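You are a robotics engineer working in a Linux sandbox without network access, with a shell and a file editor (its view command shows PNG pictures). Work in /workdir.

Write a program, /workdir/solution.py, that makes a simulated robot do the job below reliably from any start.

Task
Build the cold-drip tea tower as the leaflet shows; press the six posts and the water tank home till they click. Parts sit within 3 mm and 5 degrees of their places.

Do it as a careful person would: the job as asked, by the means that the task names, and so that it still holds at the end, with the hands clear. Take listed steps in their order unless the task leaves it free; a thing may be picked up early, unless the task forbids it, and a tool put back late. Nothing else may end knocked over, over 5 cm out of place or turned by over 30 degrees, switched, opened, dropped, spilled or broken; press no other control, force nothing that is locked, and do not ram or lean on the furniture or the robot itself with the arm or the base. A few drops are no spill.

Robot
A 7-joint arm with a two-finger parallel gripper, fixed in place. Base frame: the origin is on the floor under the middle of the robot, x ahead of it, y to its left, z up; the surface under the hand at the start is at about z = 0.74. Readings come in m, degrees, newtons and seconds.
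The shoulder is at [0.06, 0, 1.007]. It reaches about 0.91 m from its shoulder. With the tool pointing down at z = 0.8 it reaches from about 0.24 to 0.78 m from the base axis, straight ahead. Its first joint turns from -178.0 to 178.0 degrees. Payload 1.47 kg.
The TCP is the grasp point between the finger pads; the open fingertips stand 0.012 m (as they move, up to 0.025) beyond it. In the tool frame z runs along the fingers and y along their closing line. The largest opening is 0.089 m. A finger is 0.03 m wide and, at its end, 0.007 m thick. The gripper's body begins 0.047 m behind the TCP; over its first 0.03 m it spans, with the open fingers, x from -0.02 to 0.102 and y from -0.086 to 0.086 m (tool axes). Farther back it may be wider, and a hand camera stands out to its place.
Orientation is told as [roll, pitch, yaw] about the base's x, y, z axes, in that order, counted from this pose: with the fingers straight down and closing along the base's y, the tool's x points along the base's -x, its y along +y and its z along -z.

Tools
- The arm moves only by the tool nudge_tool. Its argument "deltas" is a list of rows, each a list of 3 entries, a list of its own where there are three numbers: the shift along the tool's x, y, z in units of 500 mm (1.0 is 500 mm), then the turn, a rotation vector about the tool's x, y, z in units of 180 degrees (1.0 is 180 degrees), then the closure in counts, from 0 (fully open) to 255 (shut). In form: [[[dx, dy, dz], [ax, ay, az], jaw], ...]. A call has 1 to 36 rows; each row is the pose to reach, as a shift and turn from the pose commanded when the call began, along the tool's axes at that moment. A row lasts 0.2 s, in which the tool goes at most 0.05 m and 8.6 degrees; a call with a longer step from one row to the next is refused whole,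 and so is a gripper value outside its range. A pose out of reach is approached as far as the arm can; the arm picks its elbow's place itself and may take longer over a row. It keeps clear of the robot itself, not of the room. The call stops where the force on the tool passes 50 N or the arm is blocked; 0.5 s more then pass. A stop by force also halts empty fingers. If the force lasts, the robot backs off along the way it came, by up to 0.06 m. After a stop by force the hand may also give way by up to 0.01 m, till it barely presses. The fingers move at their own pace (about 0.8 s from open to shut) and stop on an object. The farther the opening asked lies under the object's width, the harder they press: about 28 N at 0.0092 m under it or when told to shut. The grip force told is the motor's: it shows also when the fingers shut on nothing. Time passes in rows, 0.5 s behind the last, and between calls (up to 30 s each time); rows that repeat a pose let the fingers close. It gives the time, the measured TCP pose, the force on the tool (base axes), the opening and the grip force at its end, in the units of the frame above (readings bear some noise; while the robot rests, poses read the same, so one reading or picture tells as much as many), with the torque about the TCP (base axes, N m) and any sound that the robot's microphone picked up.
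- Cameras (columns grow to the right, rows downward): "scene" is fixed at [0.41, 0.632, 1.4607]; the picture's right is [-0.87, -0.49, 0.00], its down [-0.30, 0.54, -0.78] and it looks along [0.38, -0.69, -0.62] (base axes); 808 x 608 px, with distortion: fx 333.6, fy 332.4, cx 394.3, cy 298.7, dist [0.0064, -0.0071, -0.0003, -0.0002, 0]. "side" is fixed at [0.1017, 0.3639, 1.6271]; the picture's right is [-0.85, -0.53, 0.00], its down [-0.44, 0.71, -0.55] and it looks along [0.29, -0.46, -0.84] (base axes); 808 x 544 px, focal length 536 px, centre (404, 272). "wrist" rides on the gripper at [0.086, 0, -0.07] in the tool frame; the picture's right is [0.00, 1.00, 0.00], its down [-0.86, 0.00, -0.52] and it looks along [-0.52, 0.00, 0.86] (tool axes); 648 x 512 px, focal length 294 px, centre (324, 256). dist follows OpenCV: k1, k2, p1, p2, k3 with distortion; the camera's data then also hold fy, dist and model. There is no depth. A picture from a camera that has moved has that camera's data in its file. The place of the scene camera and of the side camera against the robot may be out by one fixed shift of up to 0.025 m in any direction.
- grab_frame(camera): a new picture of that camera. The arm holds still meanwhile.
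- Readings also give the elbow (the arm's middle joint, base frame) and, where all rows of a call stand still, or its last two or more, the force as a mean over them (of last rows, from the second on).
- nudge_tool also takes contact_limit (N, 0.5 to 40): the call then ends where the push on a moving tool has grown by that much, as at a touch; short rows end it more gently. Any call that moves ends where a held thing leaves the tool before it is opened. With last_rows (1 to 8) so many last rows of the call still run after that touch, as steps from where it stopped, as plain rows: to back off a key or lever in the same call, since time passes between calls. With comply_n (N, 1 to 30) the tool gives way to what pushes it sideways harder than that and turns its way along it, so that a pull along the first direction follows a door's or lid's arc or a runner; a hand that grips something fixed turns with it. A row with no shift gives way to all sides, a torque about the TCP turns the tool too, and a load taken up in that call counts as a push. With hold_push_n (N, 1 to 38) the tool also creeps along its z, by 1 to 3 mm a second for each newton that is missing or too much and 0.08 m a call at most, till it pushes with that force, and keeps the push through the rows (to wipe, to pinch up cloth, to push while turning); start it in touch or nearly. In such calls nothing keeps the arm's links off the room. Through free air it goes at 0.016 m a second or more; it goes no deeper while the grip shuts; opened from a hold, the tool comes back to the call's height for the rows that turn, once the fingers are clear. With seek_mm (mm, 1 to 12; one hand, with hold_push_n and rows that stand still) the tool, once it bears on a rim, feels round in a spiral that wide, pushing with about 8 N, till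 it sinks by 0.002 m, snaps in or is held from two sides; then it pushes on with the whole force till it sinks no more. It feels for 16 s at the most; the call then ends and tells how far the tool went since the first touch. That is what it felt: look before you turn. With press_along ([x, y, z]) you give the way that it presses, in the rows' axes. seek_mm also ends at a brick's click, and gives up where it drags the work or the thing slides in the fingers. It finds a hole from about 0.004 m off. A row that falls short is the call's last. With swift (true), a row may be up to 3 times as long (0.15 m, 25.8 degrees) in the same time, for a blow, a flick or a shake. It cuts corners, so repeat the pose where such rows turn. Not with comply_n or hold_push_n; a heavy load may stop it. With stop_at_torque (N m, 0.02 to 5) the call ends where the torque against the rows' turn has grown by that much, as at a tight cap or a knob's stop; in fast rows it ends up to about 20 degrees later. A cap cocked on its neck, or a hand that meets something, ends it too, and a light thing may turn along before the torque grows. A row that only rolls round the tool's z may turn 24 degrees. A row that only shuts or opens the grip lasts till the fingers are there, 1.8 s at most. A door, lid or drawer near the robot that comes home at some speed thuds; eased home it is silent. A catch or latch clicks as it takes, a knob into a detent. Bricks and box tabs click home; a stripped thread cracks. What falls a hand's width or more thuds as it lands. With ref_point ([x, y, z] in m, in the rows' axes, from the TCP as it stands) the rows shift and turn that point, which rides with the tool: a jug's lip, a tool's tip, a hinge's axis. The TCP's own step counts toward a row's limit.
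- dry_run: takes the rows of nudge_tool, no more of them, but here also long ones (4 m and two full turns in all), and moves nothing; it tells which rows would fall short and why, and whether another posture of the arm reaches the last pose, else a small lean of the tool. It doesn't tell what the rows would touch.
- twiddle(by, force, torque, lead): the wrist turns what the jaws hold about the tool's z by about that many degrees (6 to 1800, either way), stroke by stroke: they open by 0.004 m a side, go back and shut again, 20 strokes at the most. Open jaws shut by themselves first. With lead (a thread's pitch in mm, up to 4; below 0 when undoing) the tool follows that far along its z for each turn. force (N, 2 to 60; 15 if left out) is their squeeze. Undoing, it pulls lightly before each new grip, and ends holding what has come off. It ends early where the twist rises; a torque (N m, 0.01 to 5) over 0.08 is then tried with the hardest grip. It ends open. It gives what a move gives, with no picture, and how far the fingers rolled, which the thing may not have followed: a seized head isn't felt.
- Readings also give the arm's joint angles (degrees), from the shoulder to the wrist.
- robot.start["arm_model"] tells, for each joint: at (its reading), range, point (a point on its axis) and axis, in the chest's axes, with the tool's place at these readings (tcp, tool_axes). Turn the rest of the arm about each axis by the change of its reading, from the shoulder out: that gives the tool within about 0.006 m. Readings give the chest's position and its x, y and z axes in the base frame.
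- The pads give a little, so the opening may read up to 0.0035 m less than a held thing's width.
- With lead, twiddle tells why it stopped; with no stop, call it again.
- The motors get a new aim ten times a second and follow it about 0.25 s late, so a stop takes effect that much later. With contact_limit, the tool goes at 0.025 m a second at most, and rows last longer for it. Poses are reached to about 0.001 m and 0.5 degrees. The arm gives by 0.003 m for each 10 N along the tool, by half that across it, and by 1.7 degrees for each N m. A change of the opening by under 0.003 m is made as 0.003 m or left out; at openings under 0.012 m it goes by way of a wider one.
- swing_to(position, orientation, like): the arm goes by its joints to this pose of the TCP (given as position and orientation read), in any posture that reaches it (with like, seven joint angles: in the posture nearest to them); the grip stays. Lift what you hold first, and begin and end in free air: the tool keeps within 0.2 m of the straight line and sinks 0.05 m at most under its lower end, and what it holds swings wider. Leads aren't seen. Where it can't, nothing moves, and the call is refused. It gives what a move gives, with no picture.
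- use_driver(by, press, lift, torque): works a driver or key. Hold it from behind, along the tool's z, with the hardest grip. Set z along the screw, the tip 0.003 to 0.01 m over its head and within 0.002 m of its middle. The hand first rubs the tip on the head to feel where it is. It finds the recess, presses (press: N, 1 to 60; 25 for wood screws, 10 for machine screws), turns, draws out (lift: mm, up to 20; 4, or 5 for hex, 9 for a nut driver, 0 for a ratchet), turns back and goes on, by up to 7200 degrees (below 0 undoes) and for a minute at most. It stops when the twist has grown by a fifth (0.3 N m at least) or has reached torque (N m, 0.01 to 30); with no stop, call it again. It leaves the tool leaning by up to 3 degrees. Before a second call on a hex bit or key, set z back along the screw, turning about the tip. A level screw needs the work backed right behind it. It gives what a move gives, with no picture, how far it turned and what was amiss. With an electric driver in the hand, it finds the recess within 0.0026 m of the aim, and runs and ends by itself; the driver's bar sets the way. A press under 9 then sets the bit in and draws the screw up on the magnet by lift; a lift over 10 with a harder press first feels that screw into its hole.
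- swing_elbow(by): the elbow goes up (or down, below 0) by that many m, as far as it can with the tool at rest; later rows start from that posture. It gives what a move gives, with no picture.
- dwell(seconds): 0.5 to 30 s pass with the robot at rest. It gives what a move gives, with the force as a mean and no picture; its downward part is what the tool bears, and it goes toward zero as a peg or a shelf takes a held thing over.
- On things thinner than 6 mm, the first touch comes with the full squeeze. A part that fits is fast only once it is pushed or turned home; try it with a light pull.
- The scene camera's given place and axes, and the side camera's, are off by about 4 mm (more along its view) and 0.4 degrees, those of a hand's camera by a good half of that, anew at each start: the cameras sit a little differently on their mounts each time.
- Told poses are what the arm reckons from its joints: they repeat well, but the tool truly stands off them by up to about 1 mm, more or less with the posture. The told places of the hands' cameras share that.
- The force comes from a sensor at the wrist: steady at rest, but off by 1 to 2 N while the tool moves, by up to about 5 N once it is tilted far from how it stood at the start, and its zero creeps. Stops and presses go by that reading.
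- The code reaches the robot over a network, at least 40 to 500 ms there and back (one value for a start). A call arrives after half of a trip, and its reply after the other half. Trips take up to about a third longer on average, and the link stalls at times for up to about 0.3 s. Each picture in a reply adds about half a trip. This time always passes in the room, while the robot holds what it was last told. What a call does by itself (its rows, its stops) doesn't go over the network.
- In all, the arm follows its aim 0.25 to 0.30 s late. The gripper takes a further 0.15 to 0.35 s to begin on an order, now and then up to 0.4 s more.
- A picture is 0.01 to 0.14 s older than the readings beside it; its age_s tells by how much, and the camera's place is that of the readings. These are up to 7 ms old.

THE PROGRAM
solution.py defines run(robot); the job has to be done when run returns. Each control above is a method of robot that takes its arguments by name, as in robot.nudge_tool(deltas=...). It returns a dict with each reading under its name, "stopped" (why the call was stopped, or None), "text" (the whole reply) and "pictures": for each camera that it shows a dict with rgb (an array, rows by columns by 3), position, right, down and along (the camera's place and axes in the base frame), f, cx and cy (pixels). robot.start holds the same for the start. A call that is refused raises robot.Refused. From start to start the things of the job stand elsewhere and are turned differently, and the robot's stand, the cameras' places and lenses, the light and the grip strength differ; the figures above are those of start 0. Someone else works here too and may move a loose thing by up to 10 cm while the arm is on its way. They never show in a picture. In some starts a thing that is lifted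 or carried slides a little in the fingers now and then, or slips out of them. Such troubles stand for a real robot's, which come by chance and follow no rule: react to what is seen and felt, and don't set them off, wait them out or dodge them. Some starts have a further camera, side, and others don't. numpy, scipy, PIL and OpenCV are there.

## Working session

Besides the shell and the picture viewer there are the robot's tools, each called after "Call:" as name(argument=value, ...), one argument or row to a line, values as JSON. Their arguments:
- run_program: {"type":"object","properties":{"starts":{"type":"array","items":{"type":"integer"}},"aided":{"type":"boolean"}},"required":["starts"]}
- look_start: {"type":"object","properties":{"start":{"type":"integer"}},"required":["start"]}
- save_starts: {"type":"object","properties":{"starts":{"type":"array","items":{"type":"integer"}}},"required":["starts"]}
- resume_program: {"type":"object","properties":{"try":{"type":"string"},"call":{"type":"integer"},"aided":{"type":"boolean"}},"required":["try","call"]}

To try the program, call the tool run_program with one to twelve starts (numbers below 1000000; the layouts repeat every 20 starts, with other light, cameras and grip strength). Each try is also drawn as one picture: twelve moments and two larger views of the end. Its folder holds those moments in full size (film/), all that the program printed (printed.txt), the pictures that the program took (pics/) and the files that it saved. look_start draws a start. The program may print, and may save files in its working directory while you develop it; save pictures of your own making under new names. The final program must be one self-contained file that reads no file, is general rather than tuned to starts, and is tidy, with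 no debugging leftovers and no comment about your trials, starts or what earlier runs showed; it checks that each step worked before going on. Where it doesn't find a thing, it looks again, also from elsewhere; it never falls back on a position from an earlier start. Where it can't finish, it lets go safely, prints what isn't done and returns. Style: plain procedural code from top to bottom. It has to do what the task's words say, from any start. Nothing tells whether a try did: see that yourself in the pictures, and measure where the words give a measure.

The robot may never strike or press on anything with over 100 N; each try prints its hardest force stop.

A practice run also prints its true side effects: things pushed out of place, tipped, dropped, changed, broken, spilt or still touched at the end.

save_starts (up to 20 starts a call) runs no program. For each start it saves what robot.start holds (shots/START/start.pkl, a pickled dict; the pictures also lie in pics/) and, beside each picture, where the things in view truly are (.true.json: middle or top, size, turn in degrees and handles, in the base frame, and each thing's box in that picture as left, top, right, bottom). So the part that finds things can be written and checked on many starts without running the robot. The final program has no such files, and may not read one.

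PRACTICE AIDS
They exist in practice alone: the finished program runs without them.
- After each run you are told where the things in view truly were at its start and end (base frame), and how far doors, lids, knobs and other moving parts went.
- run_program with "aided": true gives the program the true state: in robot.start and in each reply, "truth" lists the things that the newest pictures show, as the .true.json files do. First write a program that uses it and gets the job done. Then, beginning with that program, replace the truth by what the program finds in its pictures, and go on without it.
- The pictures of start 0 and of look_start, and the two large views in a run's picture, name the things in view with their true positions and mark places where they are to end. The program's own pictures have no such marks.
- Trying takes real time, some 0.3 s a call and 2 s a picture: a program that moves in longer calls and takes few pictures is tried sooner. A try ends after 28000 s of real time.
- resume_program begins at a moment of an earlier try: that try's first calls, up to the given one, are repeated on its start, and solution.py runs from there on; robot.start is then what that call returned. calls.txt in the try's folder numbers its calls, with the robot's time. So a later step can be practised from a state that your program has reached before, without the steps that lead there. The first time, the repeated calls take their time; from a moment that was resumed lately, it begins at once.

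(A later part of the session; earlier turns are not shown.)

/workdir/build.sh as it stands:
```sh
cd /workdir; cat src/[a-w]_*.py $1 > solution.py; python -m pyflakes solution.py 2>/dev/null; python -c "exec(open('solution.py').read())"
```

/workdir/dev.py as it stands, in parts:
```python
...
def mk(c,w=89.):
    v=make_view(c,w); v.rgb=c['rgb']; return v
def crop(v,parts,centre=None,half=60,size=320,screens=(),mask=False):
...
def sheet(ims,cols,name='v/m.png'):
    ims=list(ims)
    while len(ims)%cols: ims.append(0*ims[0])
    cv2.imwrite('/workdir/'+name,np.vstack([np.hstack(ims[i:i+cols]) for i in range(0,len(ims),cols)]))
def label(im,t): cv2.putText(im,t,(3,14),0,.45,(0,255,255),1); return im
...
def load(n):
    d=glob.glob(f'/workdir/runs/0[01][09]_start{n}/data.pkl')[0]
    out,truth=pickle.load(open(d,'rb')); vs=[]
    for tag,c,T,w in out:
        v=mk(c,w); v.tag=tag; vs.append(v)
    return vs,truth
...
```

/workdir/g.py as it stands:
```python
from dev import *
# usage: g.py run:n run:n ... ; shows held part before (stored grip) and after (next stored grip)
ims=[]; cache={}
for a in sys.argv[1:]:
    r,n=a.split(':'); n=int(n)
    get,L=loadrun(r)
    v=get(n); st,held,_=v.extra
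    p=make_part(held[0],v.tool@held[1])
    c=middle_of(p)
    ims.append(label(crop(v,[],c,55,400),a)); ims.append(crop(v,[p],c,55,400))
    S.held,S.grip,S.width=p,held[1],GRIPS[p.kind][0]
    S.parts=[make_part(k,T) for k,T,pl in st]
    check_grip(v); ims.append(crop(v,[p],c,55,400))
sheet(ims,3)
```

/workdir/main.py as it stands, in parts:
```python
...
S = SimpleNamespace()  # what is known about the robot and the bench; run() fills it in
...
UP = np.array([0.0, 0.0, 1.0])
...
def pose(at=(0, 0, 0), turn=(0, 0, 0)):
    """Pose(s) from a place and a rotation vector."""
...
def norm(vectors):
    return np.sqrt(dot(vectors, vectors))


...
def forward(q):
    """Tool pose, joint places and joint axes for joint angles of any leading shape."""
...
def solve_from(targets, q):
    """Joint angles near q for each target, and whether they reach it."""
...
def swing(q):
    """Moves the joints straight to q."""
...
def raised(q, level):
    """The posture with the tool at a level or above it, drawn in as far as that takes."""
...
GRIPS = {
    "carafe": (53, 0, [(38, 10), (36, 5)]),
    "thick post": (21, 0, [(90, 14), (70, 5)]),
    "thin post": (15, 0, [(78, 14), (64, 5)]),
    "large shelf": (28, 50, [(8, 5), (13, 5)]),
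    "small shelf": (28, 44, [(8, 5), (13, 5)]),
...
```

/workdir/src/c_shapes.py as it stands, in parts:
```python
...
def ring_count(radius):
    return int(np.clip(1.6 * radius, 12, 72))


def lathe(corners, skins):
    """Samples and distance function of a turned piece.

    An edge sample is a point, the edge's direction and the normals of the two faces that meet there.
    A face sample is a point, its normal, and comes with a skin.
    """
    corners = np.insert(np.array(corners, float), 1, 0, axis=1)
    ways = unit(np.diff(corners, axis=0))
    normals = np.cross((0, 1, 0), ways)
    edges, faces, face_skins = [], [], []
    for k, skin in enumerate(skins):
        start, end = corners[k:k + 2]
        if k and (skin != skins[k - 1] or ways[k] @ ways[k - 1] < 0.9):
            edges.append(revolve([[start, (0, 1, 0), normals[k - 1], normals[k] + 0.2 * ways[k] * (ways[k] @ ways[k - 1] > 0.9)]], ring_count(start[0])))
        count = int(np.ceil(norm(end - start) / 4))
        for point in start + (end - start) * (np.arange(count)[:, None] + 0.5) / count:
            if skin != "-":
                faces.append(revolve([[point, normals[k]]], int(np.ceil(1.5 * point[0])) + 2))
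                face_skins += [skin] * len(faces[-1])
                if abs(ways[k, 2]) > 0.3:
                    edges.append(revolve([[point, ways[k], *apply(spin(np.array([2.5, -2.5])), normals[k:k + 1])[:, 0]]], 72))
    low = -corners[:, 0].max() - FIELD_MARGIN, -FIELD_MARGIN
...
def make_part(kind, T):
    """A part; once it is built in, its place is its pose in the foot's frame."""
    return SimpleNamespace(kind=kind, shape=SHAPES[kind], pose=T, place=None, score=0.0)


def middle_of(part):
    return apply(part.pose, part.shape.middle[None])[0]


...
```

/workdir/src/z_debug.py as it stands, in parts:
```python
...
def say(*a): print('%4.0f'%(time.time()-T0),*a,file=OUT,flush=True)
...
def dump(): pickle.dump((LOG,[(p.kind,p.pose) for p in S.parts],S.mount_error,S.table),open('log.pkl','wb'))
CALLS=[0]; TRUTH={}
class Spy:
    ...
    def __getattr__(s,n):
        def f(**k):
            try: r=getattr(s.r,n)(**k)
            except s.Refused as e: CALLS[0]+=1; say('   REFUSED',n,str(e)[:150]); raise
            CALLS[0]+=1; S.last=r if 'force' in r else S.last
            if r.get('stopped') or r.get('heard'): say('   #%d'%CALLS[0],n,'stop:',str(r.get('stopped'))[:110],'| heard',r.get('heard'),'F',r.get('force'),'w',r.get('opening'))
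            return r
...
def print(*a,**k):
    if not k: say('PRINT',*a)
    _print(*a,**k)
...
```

View /workdir/v/m.png

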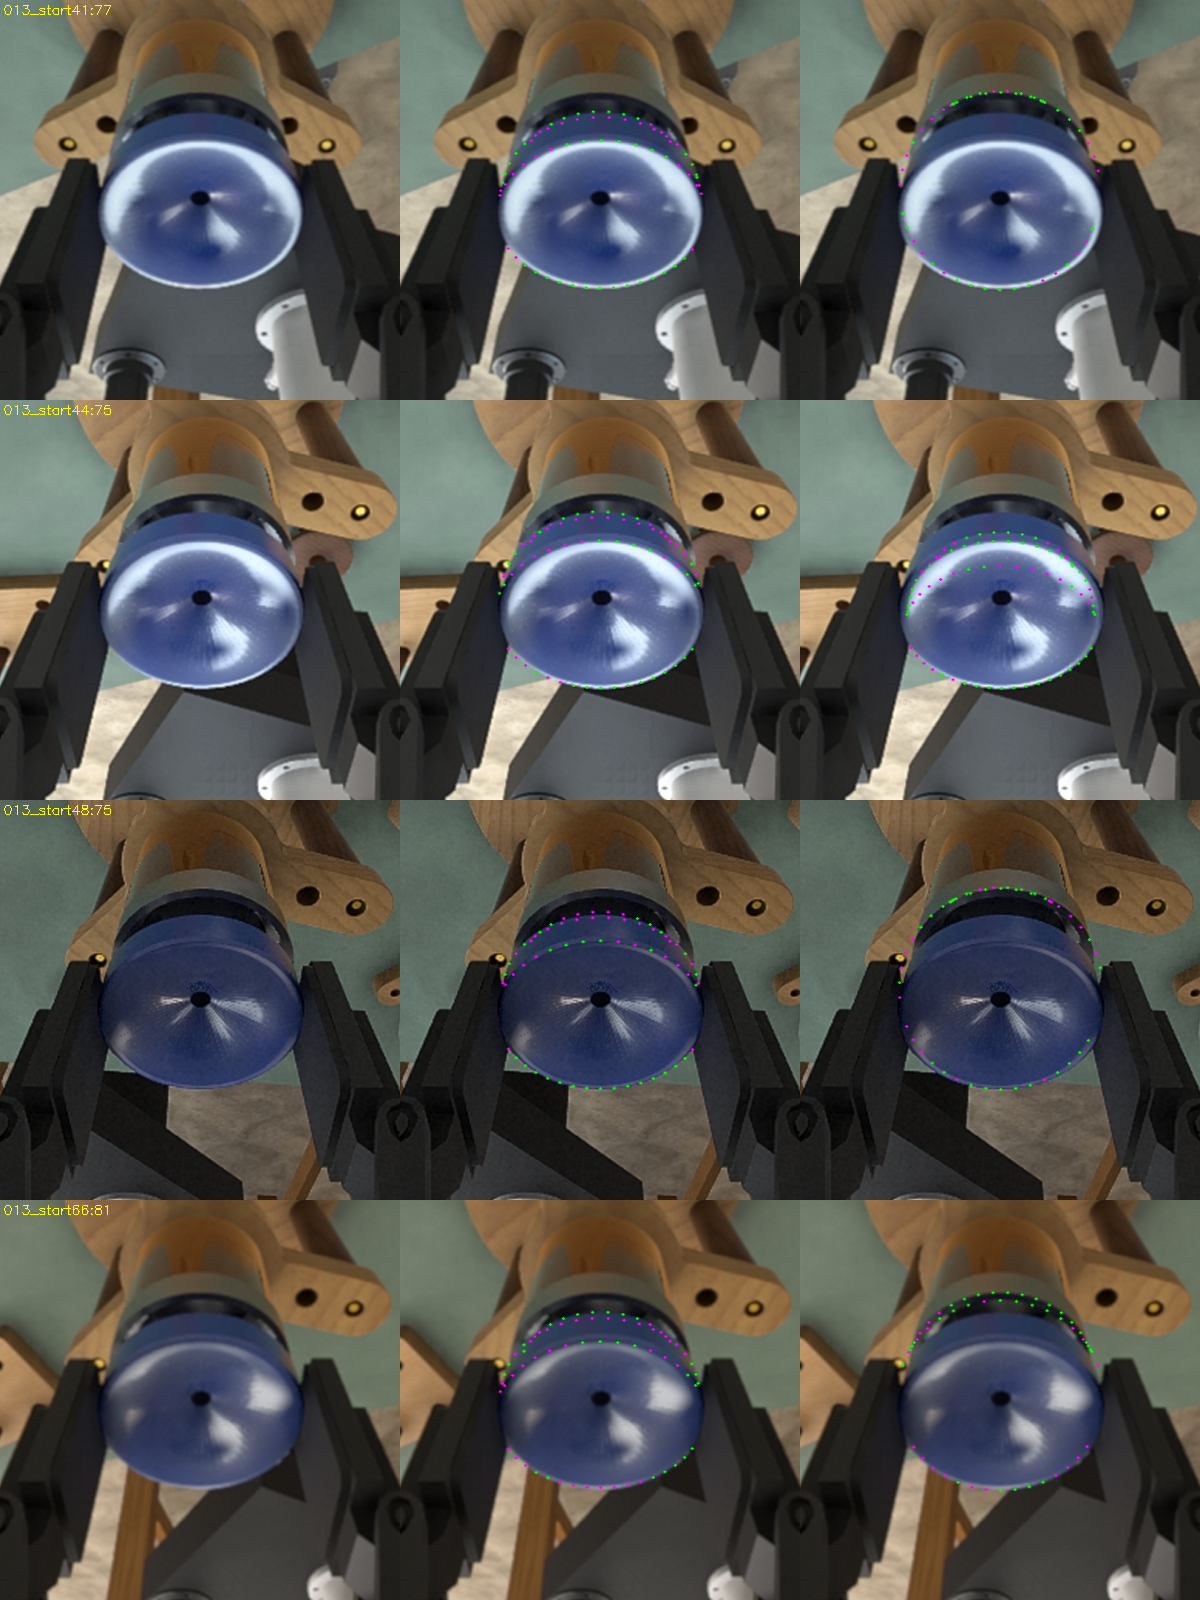

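```bash
cd /workdir; export OMP_NUM_THREADS=1 OPENBLAS_NUM_THREADS=1; python g.py 013_start48:80 013_start48:85 013_start44:111 013_start41:113; grep -n -A30 "grip v80" runs/013_start48/log.txt | cut -c1-200 | head -60;  grep -n -A16 "grip v111" runs/013_start44/log.txt | cut -c1-170
```

```text
131:1564  grip v80 fits [6.5 7.6 4.8 5.4 5.  5.  5. ] change [-36.7  -0.  -36.8] [ -0.  -32.9  -0. ]
132-1564 PRINT Trying again: the hand cannot put the thin post down there.
133-1571  grip v81 fits [4.5 7.6 4.5 7.6 6.4 6.3 5.9] change [ 3.9  0.  -3.4] [-0.  0. -0.]
134-1573   approach [15] False off [ 0.4  0.1 15.3] 0.1 F [-0.1, -1.3, -0.8]
135-1578    #498 nudge_tool stop: stopped in row 3: the force on the tool changed by as much as was asked; the commanded pose now lies on the ro | heard None F [0.0, -1.7, 0.8] w 0.0147
136-1578   approach [ 5 -3] True off [-0.2 -0.2 15.1] 0.1 F [0.0, -1.7, 0.8]
137-1580 == thin post (call 500)
138-1582 plan thin post cost 2.9 tilt 15 open 37 [ 70.   7.   1. 132.  22.  37. -82.] 
139-1593 inspect thin post 0.66->0.50 moved 49.1 tilt 91 [184. 460. 765.] [82, 83]
140-1595 plan thin post cost 7.4 tilt 30 open 37 [ 86.  47.  -0. 155.  18. -83.  25.] 
141-1611   approach [20  6  0] False off [-0.  -0.3  0.8] 0.2 F [0.9, -2.7, 1.8]
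142-1622  took: v84 fit 0.69/0.68 shift [-0.2  0.7 -0.1] w 14.7
143-1624    REFUSED swing_to it found no way there; nothing moved
144-1625    REFUSED swing_to it found no way there; nothing moved
145-1626    REFUSED swing_to it found no way there; nothing moved
146-1627    REFUSED swing_to it found no way there; nothing moved
147-1627    REFUSED swing_to it found no way there; nothing moved
148-1628    REFUSED swing_to it found no way there; nothing moved
149-1629    REFUSED swing_to it found no way there; nothing moved
150-1630    REFUSED swing_to it found no way there; nothing moved
151-1630    REFUSED swing_to it found no way there; nothing moved
152-1630 PRINT Trying again: the arm finds no way.
153-1636  grip v85 fits [4.4 6.3 6.9 8.6 7.4 6.5 8.3] change [ 7.4  0.  11.2] [-0.   0.9  0. ]
154-1640  grip v86 fits [8.6 8.6 5.1 8.4 8.7 5.4 6.5] change [ 0.1  0.  -0.2] [-0.   0.3  0. ]
155-1642   approach [15] False off [ 0.   0.4 14.5] 0.3 F [0.0, -1.7, -0.8]
156-1650   approach [ 5 -3] False off [-0.4  0.  -2.3] 0.2 F [-0.5, -2.6, 2.5]
157-1652 == thin post (call 553)
158-1654 plan thin post cost 18.7 tilt 30 open 37 [ 95.  46.   0. 153.  33. -76.  12.] 
159-1667 inspect thin post 0.50->0.50 moved 3.1 tilt 91 [183. 458. 765.] [87, 88]
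160-1668 plan thin post cost 7.4 tilt 30 open 37 [ 87.  48.  -0. 155.  19. -83.  25.] 
161-1681   approach [20  6  0] False off [ 0.3 -0.8  0.8] 0.2 F [-0.9, -2.5, 2.0]
231:2032  grip v111 fits [2.4 5.  4.6 4.6 4.4 4.8 4.9] change [-7.3  0.1 12.8] [-0.   0.8 -0. ]
232-2037  grip v112 fits [4.9 4.4 4.4 4.5 4.1 4.5 5. ] change [ 0.   0.1 -0.3] [-0.  -0.3 -0.1]
233-2041   approach [15] False off [ 0.5 -1.8 15.1] 0.4 F [1.2, -0.1, -1.0]
234-2051   approach [ 5 -3] False off [-0.  -0.3 -1.5] 0.5 F [1.0, 0.2, 1.8]
235-2054 == tank (call 740)
236-2063 inspect tank 0.52->0.56 moved 19.5 tilt 90 [549.  82. 771.] [113, 114]
237-2064 plan tank cost 4.5 tilt 75 open 80 [ 16.  21.  -1. 125. -26.  33. -80.] 
238-2074   approach [20  6  0] False off [-0.7  0.1  0. ] 0.2 F [0.8, 0.5, -0.3]
239-2080  took: v115 fit 0.60/0.56 shift [ 0.2 -0.5  0.1] w 56.8
240-2093  grip v116 fits [6.2 5.  4.4 4.5 4.9 5.2 6.2] change [-0.6  0.1  1.1] [ 0.   0.3 -0. ]
241-2093  tower v116 True fits 0.42 0.45 change [-1.1  0.7] 0.06
242-2096   approach [17.2] False off [ 0.2 -0.2 16.5] 0.3 F [2.1, -1.4, -0.1]
243-2101  grip v117 fits [6.2 6.2 5.5 5.3 4.2 4.9 4.8] change [ 0.1  0.1 -0.1] [ 0. -0. -0.]
244-2101  tower v117 True fits 0.45 0.42 change [ 0.3 -0.2] 0.24
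245-2114   approach [13.2 10.2  5.1 -2. ] False off [ 0.1  0.2 -0.7] 0.4 F [2.5, -1.8, 1.7]
246-2120   push 19.5 {} moved [ 0.1 -0.2 -0.6] F [1.3, -2.8, 19.1] 
247-2126    #777 nudge_tool stop: None | heard snap F [0.2, -4.1, 29.1] w 0.0568
```

View /workdir/v/m.png

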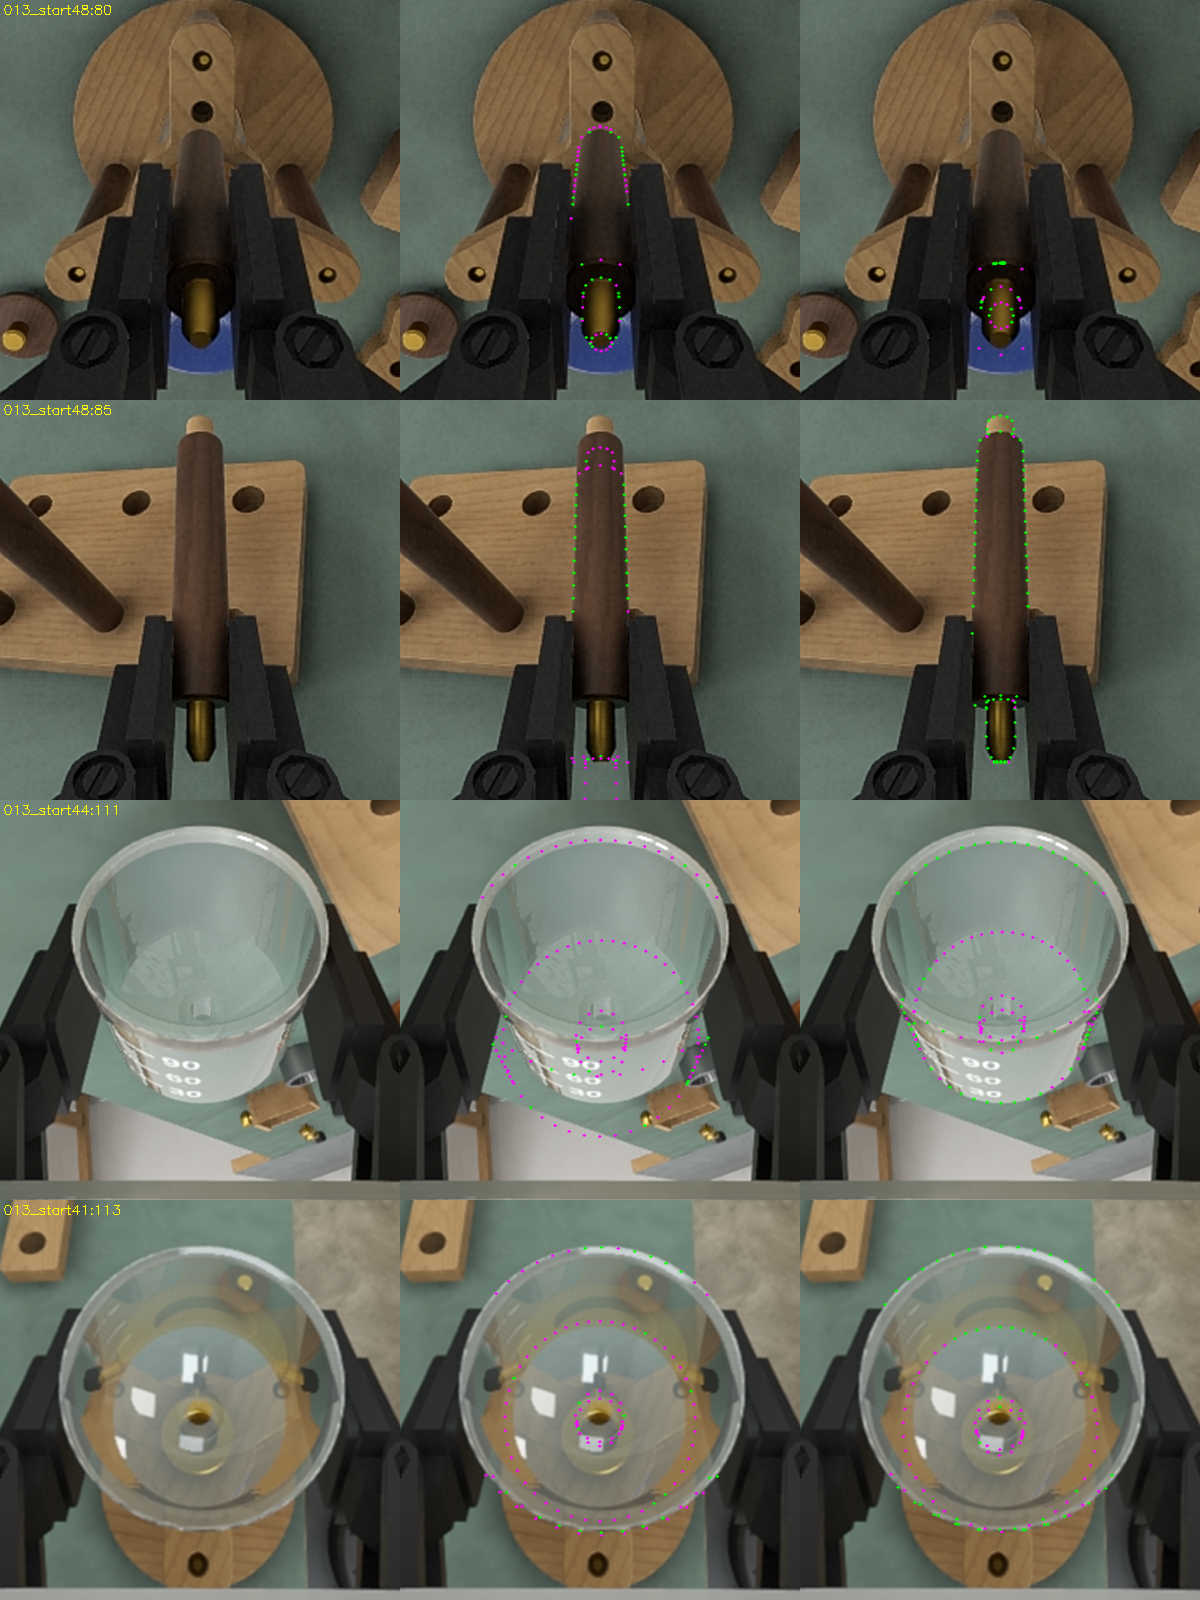

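```bash
cd /workdir; grep -n -A45 "== tank" runs/013_start49/log.txt | grep -v REFUSED | cut -c1-175 | head -48; echo; grep -n -A8 "== tank" runs/013_start44/log.txt | cut -c1-175 | head -16; grep -c REFUSED runs/013_*/log.txt
```

```text
215:2033 == tank (call 743)
216-2044 inspect tank 0.45->0.42 moved 7.9 tilt 89 [518. 110. 768.] [117, 118]
217-2045 plan tank cost 2.4 tilt 30 open 80 [ -4.  43.  -0. 152. -30. -72.  -9.] 
218-2059   approach [20  6  0] False off [ 0.7  0.  -0.5] 0.6 F [2.7, 2.5, 1.7]
219-2069  took: v119 fit 0.46/0.47 shift [0.6 1.2 0.1] w 57.3
229-2082 PRINT Trying again: the arm finds no way.
230-2089  grip v120 fits [5.1 5.1 4.2 5.1 4.3 4.2 4. ] change [ 0.5  0.1 -0.5] [-0.  -0.2  0. ]
231-2091   approach [15] False off [-0.2  0.9 14.8] 0.3 F [2.4, 2.5, 1.0]
232-2101    #789 nudge_tool stop: stopped in row 5: the force on the tool changed by as much as was asked; the commanded pose now lies on the ro | heard None F [2.3, 2.7, 2.0]
233-2101   approach [ 5 -3] True off [0.2 0.1 1. ] 0.3 F [2.3, 2.7, 2.0]
234:2104 == tank (call 791)
235-2115 inspect tank 0.42->0.57 moved 1.8 tilt 90 [520. 109. 769.] [121, 122]
236-2116 plan tank cost 2.4 tilt 30 open 80 [  4.  46.   0. 153. -17. -79. -23.] 
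237-2130   approach [20  6  0] False off [ 0.3 -0.  -0. ] 0.1 F [2.5, 2.7, 1.8]
238-2136  took: v123 fit 0.53/0.56 shift [-0.4 -0.3 -0. ] w 57.3
248-2149 PRINT Trying again: the arm finds no way.
249-2157  grip v124 fits [4.3 4.3 3.8 3.2 4.3 4.5 3.3] change [0.  0.1 0.6] [-0.  -0.5  0. ]
250-2159   approach [15] False off [ 0.5  0.2 14.6] 0.2 F [2.6, 2.5, 1.0]
251-2169    #835 nudge_tool stop: stopped in row 5: the force on the tool changed by as much as was asked; the commanded pose now lies on the ro | heard None F [2.4, 2.4, 1.7]
252-2169   approach [ 5 -3] True off [0.4 0.2 0.3] 0.1 F [2.4, 2.4, 1.7]
253:2172 == tank (call 837)
254-2183 inspect tank 0.57->0.56 moved 4.1 tilt 90 [522. 106. 769.] [125, 126]
255-2184 plan tank cost 2.4 tilt 30 open 80 [ -5.  45.   0. 151. -32. -73.  -9.] 
256-2197   approach [20  6  0] False off [-0.2  0.  -0.1] 0.6 F [3.0, 3.0, 1.6]
257-2203  took: v127 fit 0.51/0.55 shift [-0.5 -0.1  0. ] w 57.5
267-2216 PRINT Trying again: the arm finds no way.
268-2224  grip v128 fits [3.9 3.7 3.6 2.9 3.1 3.6 3.9] change [0.5 0.2 0.5] [-0.1 -0.   0.1]
269-2227   approach [15] False off [-0.1 -0.1 14.8] 0.2 F [2.8, 2.2, 0.9]
270-2231    #877 nudge_tool stop: stopped in row 5: the force on the tool changed by as much as was asked; the commanded pose now lies on the ro | heard None F [2.3, 2.5, 2.6]
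271-2231   approach [ 5 -3] True off [ 0.5 -0.6 -0.1] 0.3 F [2.3, 2.5, 2.6]
272:2235 == tank (call 879)
273-2248 inspect tank 0.56->0.57 moved 12.2 tilt 91 [527.  94. 768.] [129, 130]
274-2249 plan tank cost 2.4 tilt 30 open 80 [ -4.  45.   0. 151. -27. -75.  -8.] 
275-2264   approach [20  6  0] False off [ 0.3 -0.3  0.5] 0.2 F [2.3, 3.0, 1.8]
276-2273  took: v131 fit 0.52/0.57 shift [-0.5 -0.3  0.1] w 56.8
286-2287 PRINT Trying again: the arm finds no way.
287-2296  grip v132 fits [4.2 4.2 3.7 2.8 3.  4.3 3.7] change [0.3 0.  0.1] [-0.  -0.7  0. ]
288-2299   approach [15] False off [-0.2  0.4 14.9] 0.3 F [2.6, 2.9, 1.0]
289-2309    #930 nudge_tool stop: stopped in row 6: the force on the tool changed by as much as was asked; the commanded pose now lies on the ro | heard None F [2.5, 2.9, 1.8]
290-2309   approach [ 5 -3] True off [0.2 0.  1.1] 0.2 F [2.5, 2.9, 1.8]
291:2312 == tank (call 932)
292-2326 inspect tank 0.57->0.57 moved 1.4 tilt 91 [528.  94. 768.] [133, 134]
293-2327 plan tank cost 2.4 tilt 30 open 80 [ -4.  45.   0. 151. -27. -75.  -9.] 
294-2341   approach [20  6  0] False off [-0.1  0.5 -0.1] 0.3 F [2.6, 2.9, 1.7]
295-2347  took: v135 fit 0.52/0.57 shift [-0.8 -0.4  0. ] w 56.8
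305-2360 PRINT Trying again: the arm finds no way.
306-2368  grip v136 fits [4.  4.  3.5 3.9 2.5 2.7 3.8] change [-0.2  0.1  0.4] [-0.1 -0.8  0. ]
307-2371   approach [15] False off [-0.5  0.9 15.2] 0.4 F [2.8, 3.0, 1.0]

216:1966 == tank (call 686)
217-1983 inspect tank 0.53->0.52 moved 1.1 tilt 90 [567.  82. 770.] [108, 109]
218-1985 plan tank cost 4.8 tilt 75 open 80 [ 12.  20.  -3. 132. -46.  13. -62.] 
219-1999   approach [20  6  0] False off [-0.3  0.5  0.8] 0.3 F [1.5, 0.6, 1.1]
220-2010  took: v110 fit 0.57/0.51 shift [ 0.9 -0.7  0.2] w 56.8
221-2016    REFUSED swing_to it found no way there; nothing moved
222-2017    REFUSED swing_to it found no way there; nothing moved
223-2018    REFUSED swing_to it found no way there; nothing moved
224-2019    REFUSED swing_to it found no way there; nothing moved
--
235:2054 == tank (call 740)
236-2063 inspect tank 0.52->0.56 moved 19.5 tilt 90 [549.  82. 771.] [113, 114]
237-2064 plan tank cost 4.5 tilt 75 open 80 [ 16.  21.  -1. 125. -26.  33. -80.] 
238-2074   approach [20  6  0] False off [-0.7  0.1  0. ] 0.2 F [0.8, 0.5, -0.3]
239-2080  took: v115 fit 0.60/0.56 shift [ 0.2 -0.5  0.1] w 56.8
240-2093  grip v116 fits [6.2 5.  4.4 4.5 4.9 5.2 6.2] change [-0.6  0.1  1.1] [ 0.   0.3 -0. ]
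runs/013_start40/log.txt:0
runs/013_start41/log.txt:0
runs/013_start42/log.txt:0
runs/013_start43/log.txt:0
runs/013_start44/log.txt:10
runs/013_start45/log.txt:0
runs/013_start47/log.txt:0
runs/013_start48/log.txt:74
runs/013_start49/log.txt:72
runs/013_start66/log.txt:0
```

```bash
cd /workdir; awk '/== thin post/{n++} n==3' runs/013_start66/log.txt | cut -c1-190 | head -50
```

```text
1780 == thin post (call 577)
1789 inspect thin post 0.55->0.59 moved 0.8 tilt 0 [ 90. 508. 799.] [96, 97]
1791 plan thin post cost 2.4 tilt 0 open 37 [ 87.  17.  -0. 118.   0.  45.  -3.] 
1803   approach [20  6  0] False off [0.6 0.5 0.2] 0.5 F [0.0, 0.0, 0.2]
1812  took: v98 fit 0.67/0.68 shift [ 0.6 -0.1 -0.2] w 14.7
1825  grip v99 fits [5.3 3.1 5.2 3.6 3.5 4.3 3.2] change [-1.8  0.2 -0. ] [-0.1 -0.8 -0. ]
1825  tower v99 True fits 0.65 0.77 change [-0.4  0.1] -0.03
1827   approach [15.6] False off [ 0.3  0.2 16. ] 0.3 F [0.2, 0.0, 0.2]
1835  grip v100 fits [6.2 5.5 5.5 5.  4.7 4.5 5. ] change [-1.3  0.1  0.5] [-0.  -0.3 -0. ]
1835  tower v100 True fits 0.66 0.75 change [-0.1 -0.1] 0.03
1849    #617 nudge_tool stop: stopped in row 4: the force on the tool changed by as much as was asked; the commanded pose now lies on the ro | heard None F [0.1, 0.1, 0.7] w 0.0147
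1849   approach [11.6  8.6  4.3 -2. ] True off [-0.2 -0.   9.3] 0.3 F [0.1, 0.1, 0.7]
1897   push 10 {'seek_mm': 3} moved [ 3.1 -2.2 -1.2] F [-2.4, 1.5, 7.3] []
1902   approach [15.6] False off [-0.   0.7 16.6] 0.2 F [0.0, 0.1, 0.1]
1910  grip v101 fits [6.7 4.1 5.3 5.1 4.3 4.3 4.4] change [ 0.9  0.1 -0.3] [-0.   1.4  0. ]
1910  tower v101 True fits 0.67 0.77 change [ 1.1 -0.1] 0.00
1924    #633 nudge_tool stop: stopped in row 3: the force on the tool changed by as much as was asked; the commanded pose now lies on the ro | heard None F [0.2, -0.2, 0.6] w 0.0147
1924   approach [11.6  8.6  4.3 -2. ] True off [0.2 0.1 8.3] 0.4 F [0.2, -0.2, 0.6]
1969   push 10 {'seek_mm': 3} moved [ 0.8  3.2 -1.2] F [-2.9, -0.5, 7.9] []
1974   push 19.5 {} moved [ 0.2  1.8 -0.9] F [-5.1, -1.3, 18.6] 
1979   push 30 {} moved [ -0.7   1.9 -15.2] F [-6.4, 0.8, 20.5] 
1985   push 2 {} moved [ 0.9 -5.1  0.3] F [-0.8, 1.6, 2.7] 
1991  tower v102 True fits 0.62 0.72 change [ 0. -0.] 0.00
1991  seated False fits [3.2 3.5 3.7 3.6 3.5] [ 0.2 -2.1  2.5 -0.8 -0.9 -0. ]
2006   approach [ 6 -8] False off [ 0.4  0.4 -6.6] 0.4 F [0.0, 0.5, 2.7]
2010  pressed top
2020  tower v103 True fits 0.65 0.74 change [0.4 0.3] -0.01
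2020  tower v104 True fits 0.66 0.78 change [-0.1 -0.2] 0.05
2020  seated False fits [1.3 1.3 1.4 1.6 1.6] [ 0.1 -0.3 -0.5 -0.7  0.  -0. ]
2033    #665 nudge_tool stop: stopped in row 5: the force on the tool changed by as much as was asked; the commanded pose now lies on the ro | heard None F [-0.4, 0.4, 1.4] w 0.0
2033   approach [ 6 -8] True off [-0.   0.6 -3.4] 0.5 F [-0.4, 0.4, 1.4]
2039   push 23.400000000000002 {} moved [ 2.2  5.3 -2. ] F [0.0, 3.5, 21.5] 
2046   push 36 {} moved [ 1.   4.3 -1.9] F [-0.3, 7.1, 35.2] 
2053   push 2 {} moved [-2.4 -7.8  3.3] F [-0.2, 1.2, 4.2] 
2057  pressed top
2065  tower v105 True fits 0.61 0.76 change [-0.  -0.1] -0.13
2065  tower v106 True fits 0.64 0.82 change [-0.2 -0. ] 0.03
2065  seated False fits [0.8 1.  1.  0.8 1. ] [-0.2  0.1  0.1  0.5  0.8 -0. ]
2065 PRINT Trying again: the thin post does not sit in its place.
```

```bash
cd /workdir; export OMP_NUM_THREADS=1 OPENBLAS_NUM_THREADS=1; ls runs/013_start47/pics | head -5; ls runs/013_start47/pics | wc -l; du -sh runs/013_start47 runs; df -h /workdir | tail -1; sed -n 765,785p runs/013_start49/calls.txt; cat > a4.py <<'E'
from dev import *
print(S.limits.T)
for q0 in ([-4,43,0,152,-30,-72,-9],[12,20,-3,132,-46,13,-62],[86,47,0,155,18,-83,25]):
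    q=np.array(q0,float); T=forward(q)[0]
    q=solve_from((pose(40*UP)@T)[None],q)[0][0]
    print('start',q.round(),forward(q)[0][:3,3].round(),forward(q)[0][:3,2])
    for level in 740+np.arange(60,480,45):
        r=raised(q,level); print(level,r.round(),forward(r)[0][:3,3].round())
E
python a4.py
```

```text
000_scene.json
000_scene.png
000_side.json
000_side.png
000_wrist.json
314
281M	runs/013_start47
2.8G	runs
/dev/vda        252G  4.7G   77G   6% /
765 1299.5 s nudge_tool
766 1301.1 s nudge_tool
767 1302.6 s nudge_tool
768 1304.5 s swing_to
769 1306.3 s swing_to
770 1312.1 s swing_to
771 1313.3 s swing_to
772 1314.7 s dwell
773 1315.1 s grab_frame
774 1317.3 s nudge_tool
775 1318.4 s nudge_tool
776 1319.5 s nudge_tool
777 1320.5 s nudge_tool
778 1321.7 s nudge_tool
779 1323.8 s nudge_tool
780 1325.7 s nudge_tool
781 1327.3 s nudge_tool
782 1329.2 s nudge_tool
783 1331.4 s swing_to
784 1333.1 s dwell
785 1333.5 s grab_frame
[[-171. -112. -171.   32. -171.  -91. -171.]
 [ 171.  114.  171.  177.  171.  174.  171.]]
start [ -5.  33.  -0. 156. -32. -67.  -6.] [507.  98. 813.] [ 0.75  0.42 -0.51]
800 [ -5.  33.  -0. 156. -32. -67.  -6.] [507.  98. 813.]
845 [ -6.  24.  -0. 158. -35. -62.  -2.] [507.  98. 845.]
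890 [ -8.  13.  -0. 160. -40. -54.   5.] [507.  98. 890.]
935 [-10.   2.  -0. 159. -50. -46.  16.] [507.  98. 935.]
980 [-12.  -7.  -1. 155. -65. -40.  33.] [507.  98. 980.]
1025 [-13. -12.  -2. 148. -82. -37.  53.] [ 507.   98. 1025.]
1070 [-12. -16.  -2. 139. -98. -37.  73.] [ 507.   98. 1070.]
1115 [ -12.  -17.   -1.  130. -112.  -39.   92.] [ 507.   98. 1115.]
1160 [ -11.  -17.   -0.  119. -123.  -42.  106.] [ 507.   98. 1160.]
1205 [ -11.  -16.    1.  109. -130.  -47.  118.] [ 507.   98. 1205.]
start [ 12.  14.  -2. 133. -36.  18. -71.] [563.  91. 817.] [ 0.34 -0.13 -0.93]
800 [ 12.  14.  -2. 133. -36.  18. -71.] [563.  91. 817.]
845 [ 13.  10.  -1. 133. -31.  21. -76.] [563.  91. 845.]
890 [ 13.   4.  -1. 132. -25.  28. -82.] [563.  91. 890.]
935 [ 13.  -1.  -0. 129. -21.  35. -86.] [563.  91. 935.]
980 [ 14.  -4.   0. 126. -18.  42. -90.] [563.  91. 980.]
1025 [ 14.  -6.   0. 121. -16.  49. -92.] [ 563.   91. 1025.]
1070 [ 15.  -8.   0. 115. -15.  56. -94.] [ 563.   91. 1070.]
1115 [ 15.  -8.   0. 107. -14.  63. -96.] [ 563.   91. 1115.]
1160 [ 15.  -7.   0.  99. -13.  70. -97.] [ 563.   91. 1160.]
1205 [ 15.  -5.   0.  89. -13.  78. -99.] [ 563.   91. 1205.]
start [ 87.  36.   0. 160.  19. -77.  23.] [169. 428. 813.] [ 0.36  0.81 -0.47]
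800 [ 87.  36.   0. 160.  19. -77.  23.] [169. 428. 813.]
845 [ 87.  27.   0. 163.  20. -72.  21.] [169. 428. 845.]
890 [ 89.  13.   0. 167.  23. -62.  17.] [169. 428. 890.]
935 [ 91.  -0.   0. 168.  29. -51.  10.] [169. 428. 935.]
980 [ 94. -12.   1. 166.  41. -40.  -2.] [169. 428. 980.]
1025 [ 95. -21.   4. 160.  61. -32. -21.] [ 169.  428. 1025.]
1070 [ 91. -25.   9. 150.  86. -27. -48.] [ 169.  428. 1070.]
1115 [ 88. -26.  10. 138. 113. -27. -78.] [ 169.  428. 1115.]
1160 [ 91. -25.   5. 126. 128. -32. -98.] [ 169.  428. 1160.]
1205 [  95.  -24.    0.  116.  135.  -38. -109.] [ 169.  428. 1205.]
```

```bash
cd /workdir; python - <<'E'
p='src/z_debug.py'; s=open(p).read()
s=s.replace("except s.Refused as e: CALLS[0]+=1; say('   REFUSED',n,str(e)[:150]); raise","except s.Refused as e: say('   REFUSED',n,str(e)[:150],S.q.round(),np.round(k.get('like',0)),np.round(k.get('position',0),2)*1000); raise")
open(p,'w').write(s)
E
cat > src/z_t1.py <<'E'

_t=travel
def travel(goal):
    try: _t(goal)
    except Trouble:
        say('goal',goal.round())
        q0=S.q.copy()
        for share in (.1,.2,.3,.5,.7,1):
            q=S.q+share*(goal-S.q)
            try: swing(q); say('ok',share,q.round(),S.q.round(),S.last['text'][:300])
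            except S.robot.Refused: pass
        raise SystemExit
E
sh build.sh "src/z_debug.py src/z_t1.py"; echo /workdir/runs/013_start49/state743.pkl > resume.txt; sed -n 741,745p runs/013_start49/calls.txt
```

```text
741 1259.5 s nudge_tool
742 1260.9 s dwell
743 1261.3 s grab_frame
744 1264.4 s swing_to
745 1266.8 s swing_to
```

Call:
resume_program(
  try="013_start49",
  call=743,
  aided=true,
)

```text
start 49: the program ran to its end; ended at 1307 s after 37 calls; force stops 0; side effects: drip tank is still touched; picture: runs/014_start49/film.png
truly, at the start (base frame, m): tower foot middle [0.554, -0.142, 0.751], turned -24.0 degrees; small carafe middle [0.335, -0.008, 0.779], turned -44.0 degrees; large oak shelf middle [0.591, 0.224, 0.747], turned 14.0 degrees; amber brewing glass middle [0.43, -0.582, 0.775], turned 59.0 degrees; steel infuser middle [0.665, -0.601, 0.763], turned -179.0 degrees; drip dish middle [0.411, -0.447, 0.748], turned -34.0 degrees; small oak shelf middle [0.332, -0.269, 0.747], turned -75.0 degrees; drip nozzle middle [0.491, -0.433, 0.761], turned 167.0 degrees; tank lid middle [0.393, -0.093, 0.753], turned 176.0 degrees; thick post middle [0.363, 0.214, 0.808], turned -70.0 degrees; thick post middle [0.381, 0.165, 0.808], turned -70.0 degrees; thick post middle [0.399, 0.116, 0.808], turned -70.0 degrees; thin post middle [0.31, 0.195, 0.8], turned -70.0 degrees; thin post middle [0.328, 0.146, 0.8], turned -70.0 degrees; thin post middle [0.346, 0.097, 0.8], turned -70.0 degrees; water tank middle [0.391, -0.445, 0.786], turned -133.0 degrees
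truly, at the end (base frame, m): tower foot middle [0.554, -0.142, 0.751], turned -24.0 degrees; small carafe middle [0.554, -0.142, 0.794], turned -113.0 degrees; large oak shelf middle [0.562, -0.126, 0.868], turned -24.0 degrees; amber brewing glass middle [0.554, -0.142, 0.888], turned 80.0 degrees; steel infuser middle [0.554, -0.143, 0.911], turned -98.0 degrees; drip dish middle [0.554, -0.143, 0.936], turned -27.0 degrees; small oak shelf middle [0.56, -0.131, 0.965], turned -24.0 degrees; drip nozzle middle [0.551, -0.137, 0.972], turned -145.0 degrees; tank lid middle [0.393, -0.093, 0.753], turned 176.0 degrees; thick post middle [0.582, -0.08, 0.812], turned -124.0 degrees; thick post middle [0.594, -0.197, 0.812], turned -137.0 degrees; thick post middle [0.486, -0.149, 0.812], turned -153.0 degrees; thin post middle [0.509, -0.146, 0.917], turned -94.0 degrees; thin post middle [0.574, -0.1, 0.917], turned -108.0 degrees; thin post middle [0.582, -0.179, 0.917], turned -125.0 degrees; water tank middle [0.555, -0.142, 1.058], turned -98.0 degrees
```

```bash
cd /workdir; cut -c1-260 runs/014_start49/log.txt
```

```text
 968 == tank (call 0)
 979 inspect tank 0.00->0.48 moved 8.2 tilt 89 [519. 111. 769.] [0, 1]
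 980 plan tank cost 2.4 tilt 30 open 80 [ -3.  43.  -0. 152. -30. -72.  -9.] 
 999   approach [20  6  0] False off [-0.1  0.1 -0.1] 0.2 F [2.4, 2.4, 1.6]
1005  took: v2 fit 0.53/0.56 shift [-0.3  0.1 -0.2] w 57.3
1011    REFUSED swing_to it found no way there; nothing moved [-15. -16.   1. 140. -98. -38.  73.] [-20. -11.   1. 128. -55.  -1.  79.] [ 630. -120. 1140.]
1012    REFUSED swing_to it found no way there; nothing moved [-15. -16.   1. 140. -98. -38.  73.] [-20. -11.   1. 128. -55.  -1.  79.] [ 630. -130. 1140.]
1012    REFUSED swing_to it found no way there; nothing moved [-15. -16.   1. 140. -98. -38.  73.] [-20. -11.   1. 128. -55.  -1.  79.] [ 630. -130. 1140.]
1013    REFUSED swing_to it found no way there; nothing moved [-15. -16.   1. 140. -98. -38.  73.] [-20. -11.   1. 128. -55.  -1.  79.] [ 630. -130. 1140.]
1013    REFUSED swing_to it found no way there; nothing moved [-15. -16.   1. 140. -98. -38.  73.] [-20. -11.   1. 128. -55.  -1.  79.] [ 630. -130. 1140.]
1014    REFUSED swing_to it found no way there; nothing moved [-15. -16.   1. 140. -98. -38.  73.] [-20. -11.   1. 128. -55.  -1.  79.] [ 630. -130. 1140.]
1015    REFUSED swing_to it found no way there; nothing moved [-15. -16.   1. 140. -98. -38.  73.] [-20. -11.   1. 128. -55.  -1.  79.] [ 630. -130. 1140.]
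1015    REFUSED swing_to it found no way there; nothing moved [-15. -16.   1. 140. -98. -38.  73.] [-20. -11.   1. 128. -55.  -1.  79.] [ 630. -130. 1140.]
1016    REFUSED swing_to it found no way there; nothing moved [-15. -16.   1. 140. -98. -38.  73.] [-20. -11.   1. 128. -55.  -1.  79.] [ 630. -130. 1140.]
1016 goal [-29.  -0.   1. 105.  31.  72.  92.]
1018 ok 0.1 [-16. -14.   1. 136. -85. -27.  75.] [-16. -14.   0. 136. -84. -27.  74.] clock: 1300.3
position: [0.5675, 0.0415, 1.1041]
orientation: [-9.3, 63.7, -176.4]
force: [2.4, 2.6, 1.6]
moment: [-0.24, 0.52, -0.28]
opening: 0.0573
finger_force: 26.9
joint angles: [-15.9, -14.4, 0.2, 136.4, -84.3, -26.6, 74.2]
elbow: [0.039, 0.0059, 1.3041]
chest position: [0.0, 0.0, 1.0069]
che
1021 ok 0.2 [-19. -12.   0. 130. -61.  -7.  78.] [-20. -12.   2. 131. -59.  -8.  76.] clock: 1301.7
position: [0.6229, -0.0887, 1.1408]
orientation: [-35.8, 58.6, 128.4]
force: [2.1, 2.6, 1.3]
moment: [-0.12, 0.49, -0.47]
opening: 0.0573
finger_force: 28.0
joint angles: [-19.9, -11.6, 1.6, 130.6, -58.7, -7.5, 75.5]
elbow: [0.0529, 0.0041, 1.3048]
chest position: [0.0002, 0.0001, 1.00
1023 ok 0.3 [-23.  -8.   1. 123. -32.  16.  80.] [-18.  -8.  -3. 123. -33.  17.  82.] clock: 1303.1
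position: [0.61, -0.2126, 1.1266]
orientation: [-40.7, 35.2, 91.4]
force: [1.2, 2.1, 0.3]
moment: [-0.13, 0.27, -0.34]
opening: 0.0573
finger_force: 27.6
joint angles: [-18.1, -8.1, -3.0, 122.6, -33.3, 16.9, 81.6]
elbow: [0.0689, -0.0059, 1.3039]
chest position: [0.0, 0.0, 1.0069]
ches
1027 ok 0.5 [-24.  -4.  -1. 114.  -1.  44.  87.] [-17.  -4.  -7. 114.  -2.  44.  87.] clock: 1304.6
position: [0.564, -0.2353, 1.0731]
orientation: [-25.9, 2.4, 68.6]
force: [0.1, 0.6, -0.3]
moment: [-0.05, 0.07, -0.09]
opening: 0.0573
finger_force: 27.4
joint angles: [-17.3, -4.2, -7.3, 113.7, -1.8, 44.5, 87.1]
elbow: [0.0871, -0.015, 1.303]
chest position: [-0.0001, 0.0, 1.0069]
ch
1029 ok 0.7 [-25.  -1.  -2. 108.  21.  64.  90.] [-18.  -1. -10. 107.  21.  64.  90.] clock: 1306.0
position: [0.5518, -0.1779, 1.0618]
orientation: [-8.6, -20.7, 56.2]
force: [0.7, 0.8, -0.6]
moment: [-0.1, 0.12, -0.03]
opening: 0.0573
finger_force: 27.9
joint angles: [-17.8, -1.0, -9.6, 107.3, 21.4, 63.9, 90.1]
elbow: [0.1019, -0.023, 1.301]
chest position: [0.0, 0.0, 1.0069]
chest
1031 ok 1 [-29.  -0.   1. 105.  31.  72.  92.] [-18.  -0. -10. 105.  31.  72.  92.] clock: 1307.1
position: [0.5526, -0.1437, 1.0742]
orientation: [-0.2, -30.1, 50.7]
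force: [1.8, 0.8, -0.9]
moment: [-0.1, 0.26, 0.07]
opening: 0.0573
finger_force: 27.4
joint angles: [-18.2, -0.1, -10.3, 105.1, 31.2, 71.5, 91.6]
elbow: [0.105, -0.0249, 1.3]
chest position: [0.0001, 0.0, 1.0069]
ches
```

```bash
cd /workdir; export OMP_NUM_THREADS=1 OPENBLAS_NUM_THREADS=1; rm src/z_t1.py; python - <<'E'
p='src/c_shapes.py'; s=open(p).read()
s=s.replace("normals[k - 1], normals[k] + 0.2 * ways[k] * (ways[k] @ ways[k - 1] > 0.9)]], ring_count(start[0])))","normals[k - 1], normals[k] / 2]], ring_count(start[0])))")
s=s.replace("""    An edge sample is a point, the edge's direction and the normals of the two faces that meet there.
""","""    An edge sample is a point, the edge's direction and the normals of the two faces that meet there;
    only where the surface is smooth, and shows as an outline, are these two nearly equal.
""")
open(p,'w').write(s)
E
cat > hand.py <<'E'
from dev import *
# collect in-hand views with nominal grips
out=[]
for r in ['012_start58','013_start41','013_start44','013_start47','013_start48','013_start49','013_start66']:
    d=glob.glob('runs/'+r)[0]; L=pickle.load(open(d+'/log.pkl','rb'))
    nominal=None; k=0
    for n,(c,png,w,st,held,truth) in enumerate(L[0]):
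        if held is None: nominal=None; continue
        if nominal is None: nominal=held[1]; k=0
        if k<2: out.append(dict(run=r,n=n,k=k,c=c,png=png,w=w,st=st,kind=held[0],grip=nominal,mount=L[2],table=L[3]))
        k+=1
pickle.dump(out,open('hand.pkl','wb')); print(len(out))
E
python hand.py; cat >> dev.py <<'E'
def handview(h):
    S.mount_error,S.table=h['mount'],h['table']
    v=mk(dict(h['c'],rgb=cv2.imdecode(h['png'],1)),h['w']); v.n=h['n']
    p=make_part(h['kind'],v.tool@h['grip'])
    S.parts=[]
    for k,T,pl in h['st']:
        if k==h['kind'] and pl is None and norm(T[:3,3]-p.pose[:3,3])<60: continue
        S.parts.append(make_part(k,T)); S.parts[-1].place=pl
    S.parts.append(p); S.held,S.grip,S.width=p,h['grip'],GRIPS[p.kind][0]
    return v,p
E
cat > a4.py <<'E'
from dev import *
H=pickle.load(open('hand.pkl','rb'))
ims=[]
for kind in sys.argv[1:]:
    hs=[h for h in H if h['kind']==kind and h['k']==0]
    for h in hs[::max(1,len(hs)//3)][:3]:
        v,p=handview(h); ims.append(label(crop(v,[p],middle_of(p)+(20*p.pose[:3,2] if 'post' in kind else 0),36,520),h['run']+' %d'%h['n']))
sheet(ims,3)
E
python a4.py "thin post" "thick post" dish
```

```text
212
```

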